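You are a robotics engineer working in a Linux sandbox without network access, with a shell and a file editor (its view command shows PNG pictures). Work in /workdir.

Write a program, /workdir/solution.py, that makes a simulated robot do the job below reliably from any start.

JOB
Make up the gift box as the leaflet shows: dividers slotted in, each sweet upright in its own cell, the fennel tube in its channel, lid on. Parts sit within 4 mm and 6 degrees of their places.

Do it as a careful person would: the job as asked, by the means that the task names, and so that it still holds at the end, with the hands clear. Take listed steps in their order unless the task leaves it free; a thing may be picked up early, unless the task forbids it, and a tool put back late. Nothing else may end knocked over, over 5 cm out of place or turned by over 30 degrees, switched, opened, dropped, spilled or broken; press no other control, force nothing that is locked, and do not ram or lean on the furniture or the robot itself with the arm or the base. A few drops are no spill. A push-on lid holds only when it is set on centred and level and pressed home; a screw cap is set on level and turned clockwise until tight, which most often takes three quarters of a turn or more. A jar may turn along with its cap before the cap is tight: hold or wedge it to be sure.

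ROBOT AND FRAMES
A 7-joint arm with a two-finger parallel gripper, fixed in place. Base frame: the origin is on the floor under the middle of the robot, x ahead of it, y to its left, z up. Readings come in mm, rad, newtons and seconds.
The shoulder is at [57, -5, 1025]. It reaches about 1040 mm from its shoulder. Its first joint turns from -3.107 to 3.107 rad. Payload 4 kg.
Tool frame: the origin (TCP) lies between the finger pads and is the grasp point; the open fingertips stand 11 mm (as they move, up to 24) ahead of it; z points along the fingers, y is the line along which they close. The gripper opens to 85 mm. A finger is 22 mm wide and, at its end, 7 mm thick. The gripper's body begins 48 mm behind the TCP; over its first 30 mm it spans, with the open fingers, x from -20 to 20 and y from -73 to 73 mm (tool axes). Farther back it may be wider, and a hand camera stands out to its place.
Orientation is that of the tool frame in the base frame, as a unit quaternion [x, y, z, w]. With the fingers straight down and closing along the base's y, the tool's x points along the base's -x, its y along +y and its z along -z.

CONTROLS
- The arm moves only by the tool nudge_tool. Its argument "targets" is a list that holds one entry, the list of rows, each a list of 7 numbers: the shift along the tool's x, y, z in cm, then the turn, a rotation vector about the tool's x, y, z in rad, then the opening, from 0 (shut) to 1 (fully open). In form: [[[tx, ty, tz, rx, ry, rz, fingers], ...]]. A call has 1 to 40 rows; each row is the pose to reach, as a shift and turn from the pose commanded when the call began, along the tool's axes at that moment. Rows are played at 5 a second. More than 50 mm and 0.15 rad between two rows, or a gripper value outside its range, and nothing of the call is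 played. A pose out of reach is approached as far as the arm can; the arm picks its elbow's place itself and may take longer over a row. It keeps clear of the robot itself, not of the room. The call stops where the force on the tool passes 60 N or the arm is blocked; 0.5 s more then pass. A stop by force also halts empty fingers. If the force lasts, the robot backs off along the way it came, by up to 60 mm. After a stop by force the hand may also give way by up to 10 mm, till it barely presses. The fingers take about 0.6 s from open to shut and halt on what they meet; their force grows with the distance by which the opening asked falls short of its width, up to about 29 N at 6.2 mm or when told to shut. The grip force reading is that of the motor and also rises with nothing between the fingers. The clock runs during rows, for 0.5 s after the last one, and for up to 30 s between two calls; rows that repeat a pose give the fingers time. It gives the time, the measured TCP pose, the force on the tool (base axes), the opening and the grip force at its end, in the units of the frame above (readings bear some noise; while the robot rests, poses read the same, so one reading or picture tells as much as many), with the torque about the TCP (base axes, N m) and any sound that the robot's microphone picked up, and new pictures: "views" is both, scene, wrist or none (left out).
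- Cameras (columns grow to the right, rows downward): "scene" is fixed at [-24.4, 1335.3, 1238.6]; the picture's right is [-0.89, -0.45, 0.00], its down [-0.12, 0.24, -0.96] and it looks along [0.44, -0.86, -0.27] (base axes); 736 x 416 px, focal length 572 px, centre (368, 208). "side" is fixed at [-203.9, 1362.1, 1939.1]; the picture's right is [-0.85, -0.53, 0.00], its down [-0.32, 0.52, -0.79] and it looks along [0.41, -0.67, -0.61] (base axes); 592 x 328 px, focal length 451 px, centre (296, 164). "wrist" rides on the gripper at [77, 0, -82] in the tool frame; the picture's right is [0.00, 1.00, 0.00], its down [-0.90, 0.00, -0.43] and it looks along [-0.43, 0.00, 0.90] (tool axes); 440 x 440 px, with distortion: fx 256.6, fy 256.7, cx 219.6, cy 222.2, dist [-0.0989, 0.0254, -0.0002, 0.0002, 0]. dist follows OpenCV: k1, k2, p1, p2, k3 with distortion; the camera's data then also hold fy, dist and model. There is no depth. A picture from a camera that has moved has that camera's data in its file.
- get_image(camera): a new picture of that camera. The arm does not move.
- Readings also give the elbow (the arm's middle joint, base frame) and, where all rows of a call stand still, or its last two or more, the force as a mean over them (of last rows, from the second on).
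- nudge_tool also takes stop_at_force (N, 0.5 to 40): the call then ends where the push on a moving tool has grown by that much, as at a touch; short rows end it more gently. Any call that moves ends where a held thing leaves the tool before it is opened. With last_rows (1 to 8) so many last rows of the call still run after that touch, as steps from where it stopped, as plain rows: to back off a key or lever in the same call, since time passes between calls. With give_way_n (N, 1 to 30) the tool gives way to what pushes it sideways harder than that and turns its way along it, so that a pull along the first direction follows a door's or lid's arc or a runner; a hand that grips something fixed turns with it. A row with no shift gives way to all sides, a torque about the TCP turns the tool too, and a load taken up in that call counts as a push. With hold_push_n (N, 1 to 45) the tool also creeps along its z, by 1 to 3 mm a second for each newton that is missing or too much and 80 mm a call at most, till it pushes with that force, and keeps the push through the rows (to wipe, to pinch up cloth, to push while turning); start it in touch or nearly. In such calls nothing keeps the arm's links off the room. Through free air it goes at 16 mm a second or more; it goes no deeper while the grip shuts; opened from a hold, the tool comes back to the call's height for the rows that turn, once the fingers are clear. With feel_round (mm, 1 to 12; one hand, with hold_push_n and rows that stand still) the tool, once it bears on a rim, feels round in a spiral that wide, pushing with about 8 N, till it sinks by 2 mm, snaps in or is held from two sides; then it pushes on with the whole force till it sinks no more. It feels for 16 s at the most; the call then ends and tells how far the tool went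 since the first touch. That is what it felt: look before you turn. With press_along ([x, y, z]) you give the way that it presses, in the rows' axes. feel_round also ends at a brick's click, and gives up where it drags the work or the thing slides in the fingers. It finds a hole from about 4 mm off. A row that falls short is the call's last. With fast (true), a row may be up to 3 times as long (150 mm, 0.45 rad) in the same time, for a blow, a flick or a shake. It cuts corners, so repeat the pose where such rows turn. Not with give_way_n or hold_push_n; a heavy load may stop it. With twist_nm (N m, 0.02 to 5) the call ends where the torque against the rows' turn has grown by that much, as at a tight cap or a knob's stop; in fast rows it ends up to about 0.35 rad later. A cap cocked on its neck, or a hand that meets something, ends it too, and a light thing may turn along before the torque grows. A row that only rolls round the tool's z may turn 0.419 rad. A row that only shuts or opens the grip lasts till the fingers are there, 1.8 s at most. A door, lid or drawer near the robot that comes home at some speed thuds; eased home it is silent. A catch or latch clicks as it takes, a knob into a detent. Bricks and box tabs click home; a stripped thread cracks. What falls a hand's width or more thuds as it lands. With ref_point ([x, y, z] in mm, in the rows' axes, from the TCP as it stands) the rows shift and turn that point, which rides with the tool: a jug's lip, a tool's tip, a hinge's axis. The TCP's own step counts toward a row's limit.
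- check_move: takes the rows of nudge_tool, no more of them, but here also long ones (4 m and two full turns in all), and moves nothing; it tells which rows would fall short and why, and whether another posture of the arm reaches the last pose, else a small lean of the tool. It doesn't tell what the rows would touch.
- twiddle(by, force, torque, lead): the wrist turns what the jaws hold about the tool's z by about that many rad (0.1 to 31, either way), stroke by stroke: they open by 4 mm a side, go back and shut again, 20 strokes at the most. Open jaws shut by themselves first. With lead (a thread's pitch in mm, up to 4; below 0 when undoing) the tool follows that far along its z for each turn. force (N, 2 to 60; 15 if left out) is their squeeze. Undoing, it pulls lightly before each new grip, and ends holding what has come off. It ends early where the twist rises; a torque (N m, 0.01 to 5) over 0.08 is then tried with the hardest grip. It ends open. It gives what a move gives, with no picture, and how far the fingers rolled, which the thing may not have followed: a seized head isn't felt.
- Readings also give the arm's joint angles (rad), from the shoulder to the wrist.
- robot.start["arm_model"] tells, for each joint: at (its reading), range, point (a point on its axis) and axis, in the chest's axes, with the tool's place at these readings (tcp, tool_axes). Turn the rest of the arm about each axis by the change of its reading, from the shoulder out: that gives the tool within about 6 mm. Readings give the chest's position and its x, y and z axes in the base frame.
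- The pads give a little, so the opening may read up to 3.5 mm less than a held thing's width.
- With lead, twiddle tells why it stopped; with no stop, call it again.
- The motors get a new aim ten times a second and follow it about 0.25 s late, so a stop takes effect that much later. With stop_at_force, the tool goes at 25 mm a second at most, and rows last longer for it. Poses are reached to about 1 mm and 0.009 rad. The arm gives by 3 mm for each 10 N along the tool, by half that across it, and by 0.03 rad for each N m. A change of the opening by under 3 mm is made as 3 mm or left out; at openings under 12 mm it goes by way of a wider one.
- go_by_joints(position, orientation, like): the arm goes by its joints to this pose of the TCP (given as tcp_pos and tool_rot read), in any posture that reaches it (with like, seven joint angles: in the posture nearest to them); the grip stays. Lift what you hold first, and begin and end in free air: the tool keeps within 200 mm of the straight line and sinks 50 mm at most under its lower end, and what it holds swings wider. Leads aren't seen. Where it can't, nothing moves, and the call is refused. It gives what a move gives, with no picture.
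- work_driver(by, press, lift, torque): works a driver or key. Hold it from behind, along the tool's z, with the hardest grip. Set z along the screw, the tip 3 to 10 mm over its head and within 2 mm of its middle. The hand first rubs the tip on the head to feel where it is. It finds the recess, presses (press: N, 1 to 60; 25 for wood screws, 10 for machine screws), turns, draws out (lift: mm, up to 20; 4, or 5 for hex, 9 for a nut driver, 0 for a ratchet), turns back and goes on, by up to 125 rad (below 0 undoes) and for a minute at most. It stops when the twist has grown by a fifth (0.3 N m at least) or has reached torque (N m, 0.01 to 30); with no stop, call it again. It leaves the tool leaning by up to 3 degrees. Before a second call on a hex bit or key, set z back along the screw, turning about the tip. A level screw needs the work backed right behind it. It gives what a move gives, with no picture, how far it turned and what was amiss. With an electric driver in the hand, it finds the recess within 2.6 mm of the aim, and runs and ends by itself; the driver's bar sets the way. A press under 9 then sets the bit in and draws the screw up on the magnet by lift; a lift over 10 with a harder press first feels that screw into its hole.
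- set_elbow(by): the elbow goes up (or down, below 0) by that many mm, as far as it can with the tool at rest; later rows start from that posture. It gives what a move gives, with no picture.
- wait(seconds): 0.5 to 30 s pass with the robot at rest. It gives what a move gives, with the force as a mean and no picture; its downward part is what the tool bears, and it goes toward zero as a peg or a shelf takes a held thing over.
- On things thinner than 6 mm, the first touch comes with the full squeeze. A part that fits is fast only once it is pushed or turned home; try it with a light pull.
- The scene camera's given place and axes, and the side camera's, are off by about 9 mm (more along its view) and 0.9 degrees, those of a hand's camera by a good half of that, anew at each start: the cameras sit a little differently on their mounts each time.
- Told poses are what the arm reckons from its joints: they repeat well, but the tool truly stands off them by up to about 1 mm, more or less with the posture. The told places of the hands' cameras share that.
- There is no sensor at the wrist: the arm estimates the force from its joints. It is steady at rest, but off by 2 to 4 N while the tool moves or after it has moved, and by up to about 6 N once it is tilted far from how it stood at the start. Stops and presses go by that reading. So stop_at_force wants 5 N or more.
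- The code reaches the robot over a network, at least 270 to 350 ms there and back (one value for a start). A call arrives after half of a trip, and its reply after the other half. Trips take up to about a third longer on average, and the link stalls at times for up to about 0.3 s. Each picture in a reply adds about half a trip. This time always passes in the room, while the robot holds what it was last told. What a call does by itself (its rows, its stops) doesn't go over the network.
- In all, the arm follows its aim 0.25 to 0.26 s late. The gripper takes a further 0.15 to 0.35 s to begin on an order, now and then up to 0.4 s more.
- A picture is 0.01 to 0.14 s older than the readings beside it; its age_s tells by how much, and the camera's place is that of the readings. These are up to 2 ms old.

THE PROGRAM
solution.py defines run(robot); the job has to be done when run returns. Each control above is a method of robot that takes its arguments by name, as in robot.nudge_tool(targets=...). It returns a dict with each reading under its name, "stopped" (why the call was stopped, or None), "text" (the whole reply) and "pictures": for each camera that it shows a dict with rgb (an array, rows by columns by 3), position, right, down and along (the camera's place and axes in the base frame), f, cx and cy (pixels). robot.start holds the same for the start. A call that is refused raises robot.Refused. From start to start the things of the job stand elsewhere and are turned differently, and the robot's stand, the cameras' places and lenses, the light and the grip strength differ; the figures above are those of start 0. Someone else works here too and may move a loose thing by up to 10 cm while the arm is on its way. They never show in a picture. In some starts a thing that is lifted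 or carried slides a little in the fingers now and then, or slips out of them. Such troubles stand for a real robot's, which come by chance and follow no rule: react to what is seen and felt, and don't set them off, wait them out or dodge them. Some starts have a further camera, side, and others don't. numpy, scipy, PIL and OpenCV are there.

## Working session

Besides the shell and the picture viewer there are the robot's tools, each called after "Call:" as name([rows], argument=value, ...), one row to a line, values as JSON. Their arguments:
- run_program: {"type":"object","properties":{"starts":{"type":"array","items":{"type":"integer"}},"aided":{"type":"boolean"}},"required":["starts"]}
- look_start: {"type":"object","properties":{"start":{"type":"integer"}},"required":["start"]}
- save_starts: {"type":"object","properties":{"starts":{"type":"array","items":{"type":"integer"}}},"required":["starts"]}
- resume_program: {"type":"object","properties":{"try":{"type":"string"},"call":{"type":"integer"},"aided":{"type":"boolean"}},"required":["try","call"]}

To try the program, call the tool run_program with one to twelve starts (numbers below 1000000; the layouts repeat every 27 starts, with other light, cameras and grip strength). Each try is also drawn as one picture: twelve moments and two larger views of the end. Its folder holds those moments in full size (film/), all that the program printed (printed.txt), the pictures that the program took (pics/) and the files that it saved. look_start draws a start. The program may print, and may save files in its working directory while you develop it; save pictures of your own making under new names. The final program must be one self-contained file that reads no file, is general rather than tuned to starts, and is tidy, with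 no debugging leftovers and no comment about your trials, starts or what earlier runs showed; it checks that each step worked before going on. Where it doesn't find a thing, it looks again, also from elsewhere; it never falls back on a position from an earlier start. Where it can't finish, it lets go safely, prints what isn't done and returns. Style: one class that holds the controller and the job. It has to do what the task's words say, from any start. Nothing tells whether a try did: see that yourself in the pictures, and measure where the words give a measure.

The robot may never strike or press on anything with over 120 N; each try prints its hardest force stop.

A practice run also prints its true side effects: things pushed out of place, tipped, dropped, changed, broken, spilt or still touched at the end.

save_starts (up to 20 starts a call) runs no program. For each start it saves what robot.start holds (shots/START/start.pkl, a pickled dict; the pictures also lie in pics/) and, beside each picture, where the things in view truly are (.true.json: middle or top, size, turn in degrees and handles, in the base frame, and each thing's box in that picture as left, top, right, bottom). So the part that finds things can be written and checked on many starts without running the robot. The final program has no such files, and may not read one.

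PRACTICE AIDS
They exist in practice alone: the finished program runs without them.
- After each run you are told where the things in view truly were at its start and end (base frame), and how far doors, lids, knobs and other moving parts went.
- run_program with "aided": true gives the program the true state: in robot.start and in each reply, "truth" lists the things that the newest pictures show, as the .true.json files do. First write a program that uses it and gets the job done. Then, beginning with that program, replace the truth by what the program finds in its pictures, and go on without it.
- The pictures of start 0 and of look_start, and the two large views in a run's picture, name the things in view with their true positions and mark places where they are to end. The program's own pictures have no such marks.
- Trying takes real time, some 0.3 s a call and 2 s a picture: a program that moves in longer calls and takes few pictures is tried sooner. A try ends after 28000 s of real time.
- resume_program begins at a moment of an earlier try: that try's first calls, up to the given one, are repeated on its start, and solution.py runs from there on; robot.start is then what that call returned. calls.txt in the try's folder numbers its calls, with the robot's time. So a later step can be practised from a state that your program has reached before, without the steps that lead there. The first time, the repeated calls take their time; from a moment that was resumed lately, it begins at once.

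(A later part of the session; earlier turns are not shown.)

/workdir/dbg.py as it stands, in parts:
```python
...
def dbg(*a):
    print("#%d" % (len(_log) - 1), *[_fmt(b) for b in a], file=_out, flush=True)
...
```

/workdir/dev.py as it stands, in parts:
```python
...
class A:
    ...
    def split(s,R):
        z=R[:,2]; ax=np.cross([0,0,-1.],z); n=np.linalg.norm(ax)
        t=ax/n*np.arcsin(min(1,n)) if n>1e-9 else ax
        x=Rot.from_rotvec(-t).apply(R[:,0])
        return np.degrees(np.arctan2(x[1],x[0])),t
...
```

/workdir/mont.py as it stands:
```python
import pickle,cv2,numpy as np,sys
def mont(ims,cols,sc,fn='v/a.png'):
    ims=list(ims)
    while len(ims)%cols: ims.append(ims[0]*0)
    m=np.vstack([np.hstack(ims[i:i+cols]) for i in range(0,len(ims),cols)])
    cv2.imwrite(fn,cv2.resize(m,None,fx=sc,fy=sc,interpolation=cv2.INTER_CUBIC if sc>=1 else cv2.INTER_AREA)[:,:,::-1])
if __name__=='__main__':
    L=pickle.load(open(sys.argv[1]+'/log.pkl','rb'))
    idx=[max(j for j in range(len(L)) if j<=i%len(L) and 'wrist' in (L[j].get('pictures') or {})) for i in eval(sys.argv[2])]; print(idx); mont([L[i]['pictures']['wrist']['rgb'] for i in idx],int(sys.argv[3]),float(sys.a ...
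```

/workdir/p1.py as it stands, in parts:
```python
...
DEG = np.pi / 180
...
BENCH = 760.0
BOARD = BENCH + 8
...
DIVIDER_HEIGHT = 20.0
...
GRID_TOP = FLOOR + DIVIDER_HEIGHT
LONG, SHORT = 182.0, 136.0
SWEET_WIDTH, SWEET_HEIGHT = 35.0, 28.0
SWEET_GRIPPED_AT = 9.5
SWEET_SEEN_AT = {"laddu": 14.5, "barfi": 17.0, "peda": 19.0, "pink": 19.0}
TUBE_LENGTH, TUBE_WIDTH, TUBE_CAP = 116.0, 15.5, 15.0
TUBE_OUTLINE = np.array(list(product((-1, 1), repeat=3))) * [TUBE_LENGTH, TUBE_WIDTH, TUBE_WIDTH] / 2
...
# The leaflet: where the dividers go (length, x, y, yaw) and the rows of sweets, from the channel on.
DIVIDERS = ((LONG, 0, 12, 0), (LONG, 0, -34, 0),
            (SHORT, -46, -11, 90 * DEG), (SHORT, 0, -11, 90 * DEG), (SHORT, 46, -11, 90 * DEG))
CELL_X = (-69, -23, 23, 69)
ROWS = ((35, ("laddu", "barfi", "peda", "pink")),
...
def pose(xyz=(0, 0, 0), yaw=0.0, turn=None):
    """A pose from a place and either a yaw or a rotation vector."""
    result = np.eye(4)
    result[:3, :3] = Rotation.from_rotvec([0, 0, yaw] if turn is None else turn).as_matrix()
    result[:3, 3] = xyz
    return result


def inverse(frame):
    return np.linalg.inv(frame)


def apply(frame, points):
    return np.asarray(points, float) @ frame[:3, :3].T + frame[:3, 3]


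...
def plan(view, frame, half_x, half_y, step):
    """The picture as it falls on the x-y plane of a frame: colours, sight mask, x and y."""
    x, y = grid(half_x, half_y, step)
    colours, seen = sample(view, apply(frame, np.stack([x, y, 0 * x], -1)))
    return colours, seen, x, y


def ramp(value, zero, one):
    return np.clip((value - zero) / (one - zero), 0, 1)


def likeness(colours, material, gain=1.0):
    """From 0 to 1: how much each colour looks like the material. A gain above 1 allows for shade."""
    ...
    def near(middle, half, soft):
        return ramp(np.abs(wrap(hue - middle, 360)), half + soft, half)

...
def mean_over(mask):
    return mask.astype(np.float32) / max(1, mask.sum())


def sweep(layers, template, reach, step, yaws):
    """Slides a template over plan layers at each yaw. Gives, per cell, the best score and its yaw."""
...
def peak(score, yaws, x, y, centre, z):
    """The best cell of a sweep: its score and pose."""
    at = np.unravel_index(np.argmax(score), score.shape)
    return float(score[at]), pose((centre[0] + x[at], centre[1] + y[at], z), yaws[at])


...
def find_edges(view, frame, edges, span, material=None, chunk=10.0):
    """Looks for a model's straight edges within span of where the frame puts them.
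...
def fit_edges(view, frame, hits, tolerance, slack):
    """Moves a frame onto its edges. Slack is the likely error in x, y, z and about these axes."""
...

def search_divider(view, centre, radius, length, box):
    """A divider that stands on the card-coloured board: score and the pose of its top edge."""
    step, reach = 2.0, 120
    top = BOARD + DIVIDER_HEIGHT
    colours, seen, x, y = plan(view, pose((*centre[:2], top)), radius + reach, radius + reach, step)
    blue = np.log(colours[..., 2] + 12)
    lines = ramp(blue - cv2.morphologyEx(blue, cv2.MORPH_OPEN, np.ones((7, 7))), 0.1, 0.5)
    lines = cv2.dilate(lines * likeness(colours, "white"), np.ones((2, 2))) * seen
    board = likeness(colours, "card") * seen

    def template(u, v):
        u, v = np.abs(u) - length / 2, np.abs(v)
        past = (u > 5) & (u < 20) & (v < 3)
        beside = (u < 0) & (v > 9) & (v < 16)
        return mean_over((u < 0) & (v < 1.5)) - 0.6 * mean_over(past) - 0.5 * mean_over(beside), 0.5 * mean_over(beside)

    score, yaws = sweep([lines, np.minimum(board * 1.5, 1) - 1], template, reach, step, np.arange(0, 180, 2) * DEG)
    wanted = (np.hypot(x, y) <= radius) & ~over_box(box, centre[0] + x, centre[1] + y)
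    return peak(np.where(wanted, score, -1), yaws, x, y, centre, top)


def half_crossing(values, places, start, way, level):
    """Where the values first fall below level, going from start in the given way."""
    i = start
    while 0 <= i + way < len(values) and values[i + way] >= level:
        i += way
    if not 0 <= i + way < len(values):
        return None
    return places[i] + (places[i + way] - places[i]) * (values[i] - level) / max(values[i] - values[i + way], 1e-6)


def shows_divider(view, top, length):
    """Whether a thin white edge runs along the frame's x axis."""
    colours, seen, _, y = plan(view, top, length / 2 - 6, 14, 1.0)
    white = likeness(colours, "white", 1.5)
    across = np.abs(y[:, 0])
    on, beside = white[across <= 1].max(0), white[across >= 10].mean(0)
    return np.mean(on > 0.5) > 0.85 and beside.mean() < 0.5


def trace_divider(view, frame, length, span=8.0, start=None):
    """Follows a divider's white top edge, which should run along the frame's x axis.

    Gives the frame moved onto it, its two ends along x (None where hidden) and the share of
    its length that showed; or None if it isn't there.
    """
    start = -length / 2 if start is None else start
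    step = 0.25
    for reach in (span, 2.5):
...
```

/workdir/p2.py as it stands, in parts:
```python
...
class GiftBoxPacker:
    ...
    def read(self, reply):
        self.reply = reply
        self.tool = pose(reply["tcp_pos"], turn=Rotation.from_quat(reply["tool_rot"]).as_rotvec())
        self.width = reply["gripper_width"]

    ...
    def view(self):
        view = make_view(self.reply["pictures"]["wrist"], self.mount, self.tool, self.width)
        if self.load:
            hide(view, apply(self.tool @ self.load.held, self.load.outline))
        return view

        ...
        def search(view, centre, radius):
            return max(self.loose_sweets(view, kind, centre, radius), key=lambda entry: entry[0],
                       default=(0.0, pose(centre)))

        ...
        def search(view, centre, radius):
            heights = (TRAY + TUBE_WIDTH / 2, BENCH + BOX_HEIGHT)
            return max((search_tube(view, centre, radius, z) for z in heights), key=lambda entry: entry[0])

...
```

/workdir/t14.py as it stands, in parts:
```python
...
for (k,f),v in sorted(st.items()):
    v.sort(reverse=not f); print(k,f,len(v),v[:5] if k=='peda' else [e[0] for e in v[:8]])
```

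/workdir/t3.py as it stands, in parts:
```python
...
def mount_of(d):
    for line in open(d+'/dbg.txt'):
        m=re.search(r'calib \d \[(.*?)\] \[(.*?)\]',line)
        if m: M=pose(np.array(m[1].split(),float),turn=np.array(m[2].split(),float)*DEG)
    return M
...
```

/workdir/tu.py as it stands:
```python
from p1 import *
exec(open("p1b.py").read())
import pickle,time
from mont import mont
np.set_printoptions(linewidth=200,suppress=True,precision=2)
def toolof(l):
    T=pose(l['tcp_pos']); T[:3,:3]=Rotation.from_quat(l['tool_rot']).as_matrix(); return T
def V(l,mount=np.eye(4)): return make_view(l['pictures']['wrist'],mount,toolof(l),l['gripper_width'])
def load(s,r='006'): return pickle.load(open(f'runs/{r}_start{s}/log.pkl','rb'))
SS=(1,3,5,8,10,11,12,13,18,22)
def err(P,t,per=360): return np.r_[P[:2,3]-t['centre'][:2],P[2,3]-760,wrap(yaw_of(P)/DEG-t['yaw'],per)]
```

View /workdir/v/a.png

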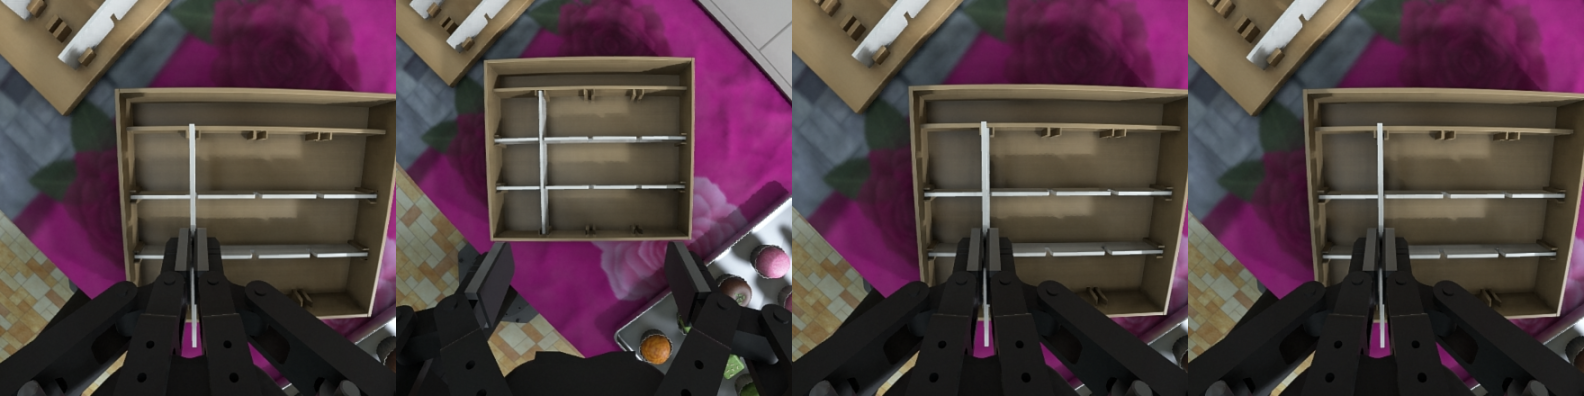

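```bash
cd /workdir && cat > t15.py <<'E'
from t3 import *
import glob,collections
def meas(view, top, length):
    colours, seen, _, y = plan(view, top, length / 2 - 6, 14, 0.5)
    white = likeness(colours, "white", 1.5)
    across = np.abs(y[:, 0])
    return [round(float(v),2) for v in (np.mean(white[across <= 1].max(0)>0.5), np.mean(white[across <= 2].max(0)>0.5), white[across >= 10].mean())]
st=collections.defaultdict(list)
for d in sorted(glob.glob('runs/011*')+glob.glob('runs/009*')+glob.glob('runs/02[25]*')):
    try: M=mount_of(d); txt=open(d+'/dbg.txt').read()
    except Exception: continue
    L=pickle.load(open(d+'/log.pkl','rb'))
    for i,p,yw,n in re.findall(r'#(\d+) +box \(\[(.*?)\] (\S+) (\d+)\)',txt):
        l=L[int(i)]
        if l['gripper_width']<80 or 'wrist' not in (l.get('pictures') or {}) or not l.get('truth') or int(i)>110: continue
        v=V(l,M); B=pose((*np.array(p.split(),float)[:2],BENCH),float(yw)*DEG)
        for ln,x,y,yaw in DIVIDERS:
            top=B@pose((x,y,GRID_TOP),yaw)
            f=any(t['size'][0]==ln and np.linalg.norm(top[:3,3]-[0,0,10]-t['centre'])<5 for t in l['truth'] if 'divider' in t['name'])
            st[f].append((meas(v,top,ln),d[5:],int(i),(x,y)))
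for f,v in st.items():
    for k in range(3):
        v.sort(key=lambda e:e[0][k],reverse=(not f) or k==2); print(f,k,len(v),[e[0][k] for e in v[:12]],v[0])
E
python3 t15.py
```

```text
False 0 299 [0.62, 0.29, 0.25, 0.25, 0.25, 0.24, 0.24, 0.23, 0.23, 0.22, 0.22, 0.21] ([0.62, 0.64, 0.58], '025_start21', 39, (-46, -11))
False 1 299 [0.64, 0.31, 0.28, 0.28, 0.28, 0.27, 0.27, 0.24, 0.24, 0.23, 0.22, 0.22] ([0.62, 0.64, 0.58], '025_start21', 39, (-46, -11))
False 2 299 [0.58, 0.44, 0.44, 0.35, 0.35, 0.34, 0.34, 0.33, 0.33, 0.33, 0.32, 0.32] ([0.62, 0.64, 0.58], '025_start21', 39, (-46, -11))
True 0 406 [0.97, 0.97, 0.98, 0.99, 0.99, 0.99, 0.99, 0.99, 0.99, 0.99, 0.99, 0.99] ([0.97, 0.99, 0.0], '022_start15', 27, (0, 12))
True 1 406 [0.99, 0.99, 0.99, 0.99, 0.99, 1.0, 1.0, 1.0, 1.0, 1.0, 1.0, 1.0] ([0.97, 0.99, 0.0], '022_start15', 27, (0, 12))
True 2 406 [0.68, 0.66, 0.65, 0.55, 0.53, 0.53, 0.46, 0.46, 0.45, 0.45, 0.45, 0.45] ([1.0, 1.0, 0.68], '025_start21', 106, (-46, -11))
```

```bash
cd /workdir && python3 - <<'E'
s=open('t15.py').read()
a=s.index("def meas"); b=s.index("st=coll")
s=s[:a]+'''def meas(view, top, length):
    colours, _, _, y = plan(view, top, length / 2 - 6, 14, 0.5)
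    blue = colours[..., 2] + 5
    on = (blue * likeness(colours, "white", 1.5))[np.abs(y[:, 0]) <= 1.5].max(0)
    beside = np.median(blue[np.abs(y[:, 0]) >= 9])
    return [round(float(np.percentile(on/beside,q)),2) for q in (10,20,30)]
'''+s[b:]
s=s.replace("reverse=(not f) or k==2","reverse=not f")
open('t15.py','w').write(s)
E
python3 t15.py
```

```text
False 0 299 [0.29, 0.27, 0.21, 0.15, 0.14, 0.13, 0.11, 0.08, 0.06, 0.03, 0.02, 0.0] ([0.29, 0.39, 0.52], '025_start21', 39, (-46, -11))
False 1 299 [0.39, 0.31, 0.23, 0.2, 0.19, 0.18, 0.17, 0.15, 0.1, 0.1, 0.09, 0.07] ([0.29, 0.39, 0.52], '025_start21', 39, (-46, -11))
False 2 299 [0.52, 0.34, 0.25, 0.23, 0.23, 0.22, 0.22, 0.18, 0.16, 0.15, 0.14, 0.14] ([0.29, 0.39, 0.52], '025_start21', 39, (-46, -11))
True 0 406 [1.32, 1.35, 1.37, 1.39, 1.47, 1.48, 1.49, 1.54, 1.56, 1.62, 1.62, 1.62] ([1.32, 2.13, 2.34], '025_start14', 39, (0, 12))
True 1 406 [2.06, 2.07, 2.13, 2.15, 2.17, 2.2, 2.21, 2.21, 2.24, 2.27, 2.28, 2.28] ([1.37, 2.06, 2.3], '022_start14', 24, (0, 12))
True 2 406 [2.26, 2.29, 2.3, 2.3, 2.34, 2.36, 2.38, 2.4, 2.4, 2.44, 2.45, 2.45] ([1.35, 2.07, 2.26], '025_start14', 25, (0, 12))
```

```bash
cd /workdir && python3 - <<'E'
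s=open('p1.py').read()
a=s.index("def shows_divider"); b=s.index("def trace_divider")
s=s[:a]+'''def shows_divider(view, top, length):
    """Whether a thin white edge runs along the frame's x axis."""
    colours, _, _, y = plan(view, top, length / 2 - 6, 14, 0.5)
    blue, across = colours[..., 2] + 5, np.abs(y[:, 0])
    on = (blue * likeness(colours, "white", 1.5))[across <= 1.5].max(0)
    return np.percentile(on, 20) > 1.3 * np.median(blue[across >= 9])


'''+s[b:]
open('p1.py','w').write(s)
from tu import *
L=load(24,'025'); print([t for t in L[20]['truth'] if 'divider' in t['name']][:1]); print([i for i,l in enumerate(L) if 'wrist' in (l.get('pictures') or {})][:22])
L1=load(1,'011')
mont([L[20]['pictures']['wrist']['rgb'],L[38]['pictures']['wrist']['rgb'],L[11]['pictures']['wrist']['rgb']],3,1.2)
E
```

```text
[{'name': 'long divider', 'centre': [689.0, 112.0, 791.0], 'size': [182.0, 3.0, 20.0], 'yaw': -36.0, 'tilt': 11, 'foot_top_z': [764.0, 818.0]}]
[0, 1, 2, 3, 4, 5, 6, 7, 8, 9, 10, 11, 12, 17, 18, 19, 20, 21, 22, 23, 24, 25]
```

View /workdir/v/a.png

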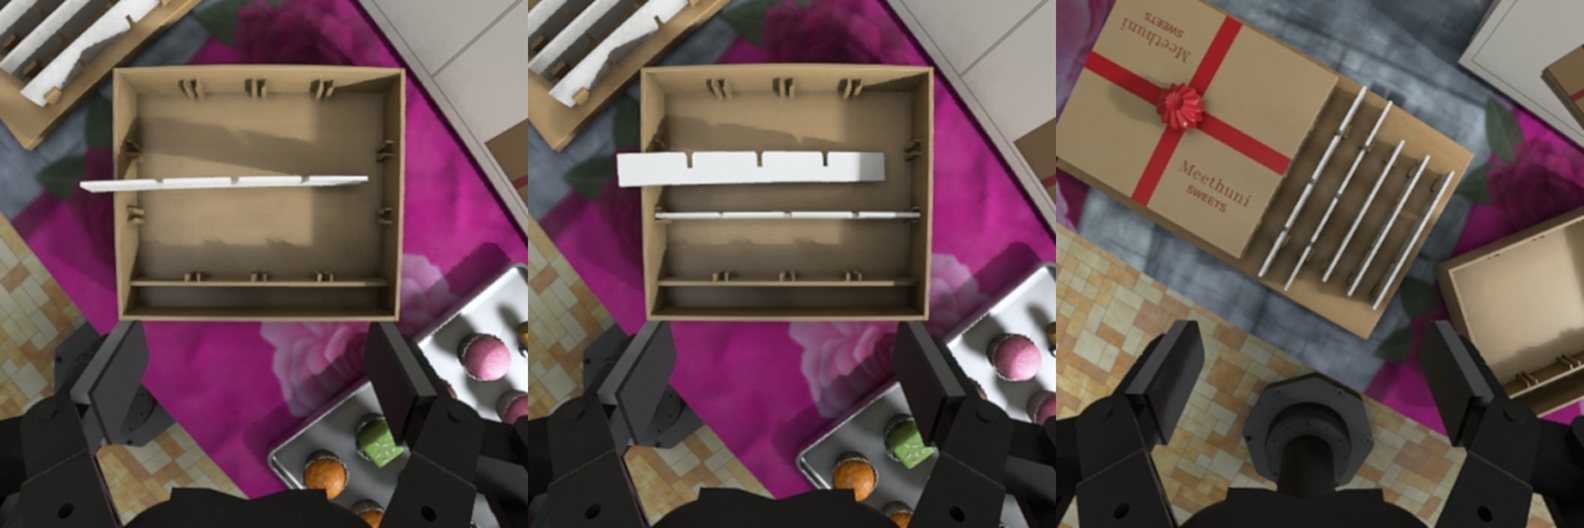

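```bash
cd /workdir && cat > t16.py <<'E'
from t3 import *
ims=[]
for r,s in [('025',14),('025',19),('025',24),('025',25),('022',7),('022',15)]:
    d=f'runs/{r}_start{s}'; L=load(s,r); M=mount_of(d); txt=open(d+'/dbg.txt').read()
    i=int(re.search(r'#(\d+) find divider',txt)[1]); t=L[0]['truth']; t=[e for e in L[i]['truth'] if e['name']=='long divider']; t=max(t,key=lambda e:e['centre'][1])
    F=pose((*t['centre'][:2],BOARD),t['yaw']*DEG)
    v=unm=V(L[i],M); im=np.clip(plan(v,F@pose((0,-40,0)),170,150,1.0)[0],0,255).astype(np.uint8).copy()
    for x in (-120,-100,100,120): cv2.line(im,(170+x,0),(170+x,12),(0,255,255),1); cv2.line(im,(170+x,140),(170+x,150),(0,255,255),1)
    for y in (-140,-120): cv2.line(im,(160,150+40+y),(180,150+40+y),(0,255,255),1)
    ims.append(im)
mont(ims,3,1.2)
E
python3 t16.py
```

```text
(no output)
```

View /workdir/v/a.png

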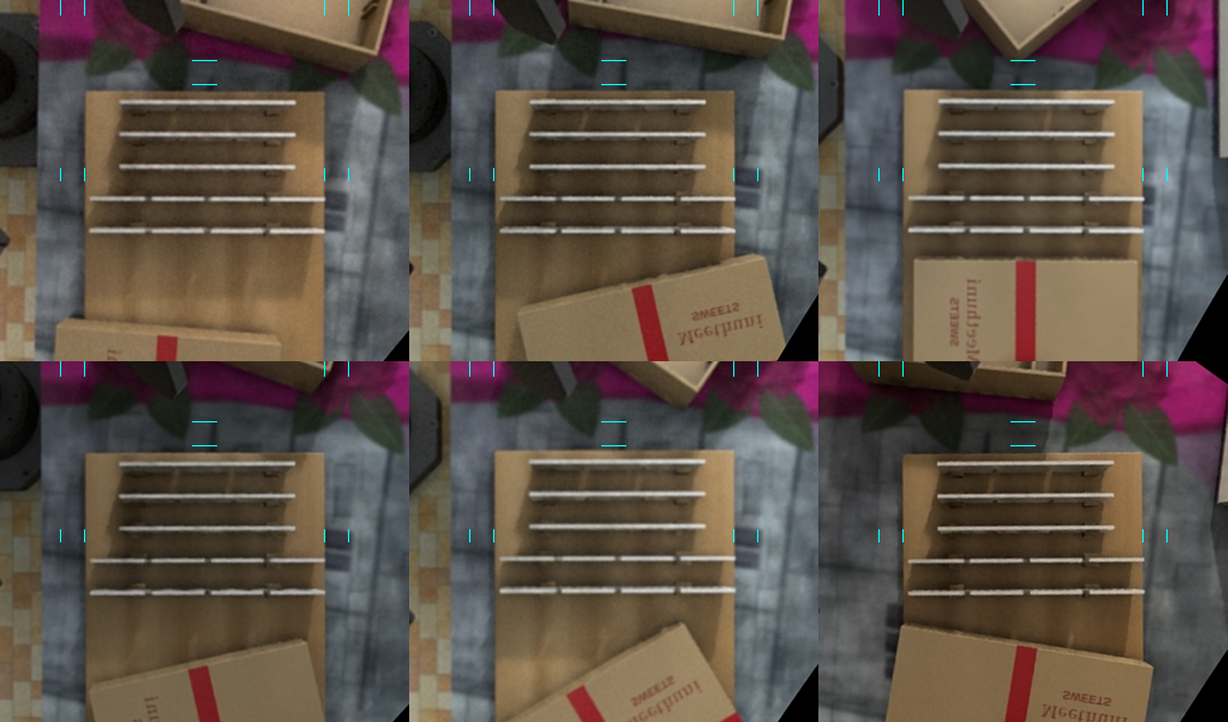

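```bash
cd /workdir && cp p1.py p1_old.py && cp p2.py p2_old.py && python3 - <<'E'
s=open('p1.py').read()
s=s.replace('''DIVIDERS = ((LONG, 0, 12, 0), (LONG, 0, -34, 0),
            (SHORT, -46, -11, 90 * DEG), (SHORT, 0, -11, 90 * DEG), (SHORT, 46, -11, 90 * DEG))
''','''DIVIDERS = ((LONG, 0, 12, 0), (LONG, 0, -34, 0),
            (SHORT, -46, -11, 90 * DEG), (SHORT, 0, -11, 90 * DEG), (SHORT, 46, -11, 90 * DEG))
''')
s=s.replace('''LONG, SHORT = 182.0, 136.0
''','''LONG, SHORT = 182.0, 136.0
NOTCHES = {LONG: (-46, 0, 46), SHORT: (-23, 23)}
RACK_ROWS = (50, 25, 0, -25, -50)
BOARD_SIDE, BOARD_END = 100.0, -65.0
''')
a=s.index("def search_divider"); b=s.index("def half_crossing")
s=s[:a]+'''def search_rack(view, centre, radius):
    """The rack by the top edges of its dividers: score and pose, on the board, with y toward the long ones."""
    step, reach = 2.0, 124
    colours, seen, x, y = plan(view, pose((*centre[:2], BOARD + DIVIDER_HEIGHT)), radius + reach, radius + reach, step)
    blue = np.log(colours[..., 2] + 12)
    lines = ramp(blue - cv2.morphologyEx(blue, cv2.MORPH_OPEN, np.ones((7, 7))), 0.1, 0.5)
    lines = cv2.dilate(lines * likeness(colours, "white"), np.ones((2, 2))) * seen

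    def template(u, v):
        off = np.min([np.where(np.abs(u) < length / 2, np.abs(v - row), 99)
                      for row, (length, *_) in zip(RACK_ROWS, DIVIDERS)], 0)
        on_board = (np.abs(u) < BOARD_SIDE) & (np.abs(v) < -BOARD_END)
        return [mean_over(off < 1.5) - mean_over(on_board & (off > 8))]

    score, yaws = sweep([lines], template, reach, step, np.arange(0, 360, 2) * DEG)
    return peak(np.where(np.hypot(x, y) <= radius, score, -1), yaws, x, y, centre, BOARD)


def refine_rack(view, rack):
    """The rack's pose from the edges of its board, or None."""
    eye = apply(inverse(rack), view.camera[:3, 3])
    edges = [(0, side * BOARD_SIDE, BOARD_END + 3, 10, side) for side in (-1, 1)] + [(1, BOARD_END, -95, 95, -1)]
    edges = [(axis, place, (BENCH - BOARD) * (side * (eye[axis] - place) > 0), start, end, side)
             for axis, place, start, end, side in edges]
    for reach, material in ((6.0, "card"), (1.5, None)):
        hits = find_edges(view, rack, edges, reach, material, chunk=6.0)
        if min(np.sum(hits[:, 3] == 0), np.sum(hits[:, 3] == 1)) < 6:
            return None
        rack = fit_edges(view, rack, hits, reach / 4, (5, 5, 0, 0, 0, 0.05))
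    return rack


'''+s[b:]
open('p1.py','w').write(s)
E
cat > t17.py <<'E'
from t3 import *
import glob
for d in sorted(glob.glob('runs/02[25]*')+glob.glob('runs/011*')):
    L=pickle.load(open(d+'/log.pkl','rb')); M=mount_of(d); txt=open(d+'/dbg.txt').read()
    i=int(re.search(r'#(\d+) find divider',txt)[1]); t=[e for e in L[i]['truth'] if e['name']=='short divider']; t=max(t,key=lambda e:e['centre'][1])
    t0=time.time(); ov=[V(L[j],M) for j in range(3)]
    f=[search_rack(v,v.camera[:3,3]+[60,0,0],240) for v in ov]; near=max(f,key=lambda e:e[0]); t1=time.time()
    v=V(L[i],M); sc,P=search_rack(v,near[1][:3,3],160); R=refine_rack(v,P)
    print(d[5:],np.round([e[0] for e in f],2),'%.2f'%sc,err(P,t)[[0,1,3]].round(1),None if R is None else err(R,t)[[0,1,3]].round(1),'%.1fs'%(t1-t0))
E
python3 t17.py
```

```text
011_start0 [0.95 0.19 0.97] 0.98 [-0.4  0.4  0. ] [-0.9  0.7  0.2] 6.4s
011_start1 [0.99 0.18 0.99] 0.99 [ 2.7  1.1 -1. ] [ 1.3 -0.3 -0.6] 4.9s
011_start2 [0.71 0.21 0.98] 0.97 [-0.8  1.6  0. ] [-0.2  0.7 -0. ] 4.0s
011_start3 [0.96 0.19 0.97] 0.98 [2.2 1.3 0. ] [ 0.9  0.5 -0.6] 4.5s
011_start4 [0.92 0.22 0.97] 0.97 [-2.  1. -1.] [-1.8  0.2 -0.1] 4.1s
011_start5 [0.98 0.22 0.95] 0.97 [-0.5  1.  -1. ] [ 0.3  0.2 -0.2] 4.6s
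022_start14 [0.86 0.25 0.85] 0.96 [1.6 2.5 1. ] [0.3 0.5 0.3] 4.2s
022_start15 [0.97 0.28 0.94] 0.93 [-0.9  3.1  0. ] [-0.4  1.2 -0.5] 3.9s
022_start16 [0.98 0.24 0.97] 0.97 [1.9 0.7 0. ] [ 2.  -1.2 -0.1] 4.4s
022_start17 [0.95 0.22 0.97] 0.96 [-0.7 -1.  -1. ] [-0.2 -1.1 -0.2] 3.7s
022_start7 [0.94 0.21 0.98] 0.98 [1.7 0.5 0. ] [ 0.7 -1.2 -0.1] 4.6s
022_start9 [0.98 0.3  0.95] 0.97 [-1.5  0.9  1. ] [-1.5 -0.4  0.2] 3.7s
025_start14 [0.85 0.28 0.85] 0.97 [2.5 0.8 1. ] [0.1 0.6 0.2] 4.2s
025_start19 [0.99 0.2  0.98] 0.98 [ 0.7 -0.   0. ] [1.1 0.  0.1] 3.5s
025_start20 [0.92 0.22 0.89] 0.98 [0.8 0.  1. ] [-0.5 -0.4  0.3] 3.7s
025_start21 [0.98 0.21 0.98] 0.97 [-0.3  0.4 -1. ] [ 0.6  0.2 -0.2] 3.3s
025_start24 [0.98 0.28 0.98] 0.98 [ 0.5 -0.4  0. ] [-0.2 -0.3  0.2] 3.3s
025_start25 [0.72 0.19 0.97] 0.97 [0.1 2.4 0. ] [ 0.5  0.8 -0.1] 3.4s
025_start26 [0.96 0.19 0.97] 0.98 [1.4 0.5 0. ] [ 1.2 -0.6 -0.6] 3.5s
```

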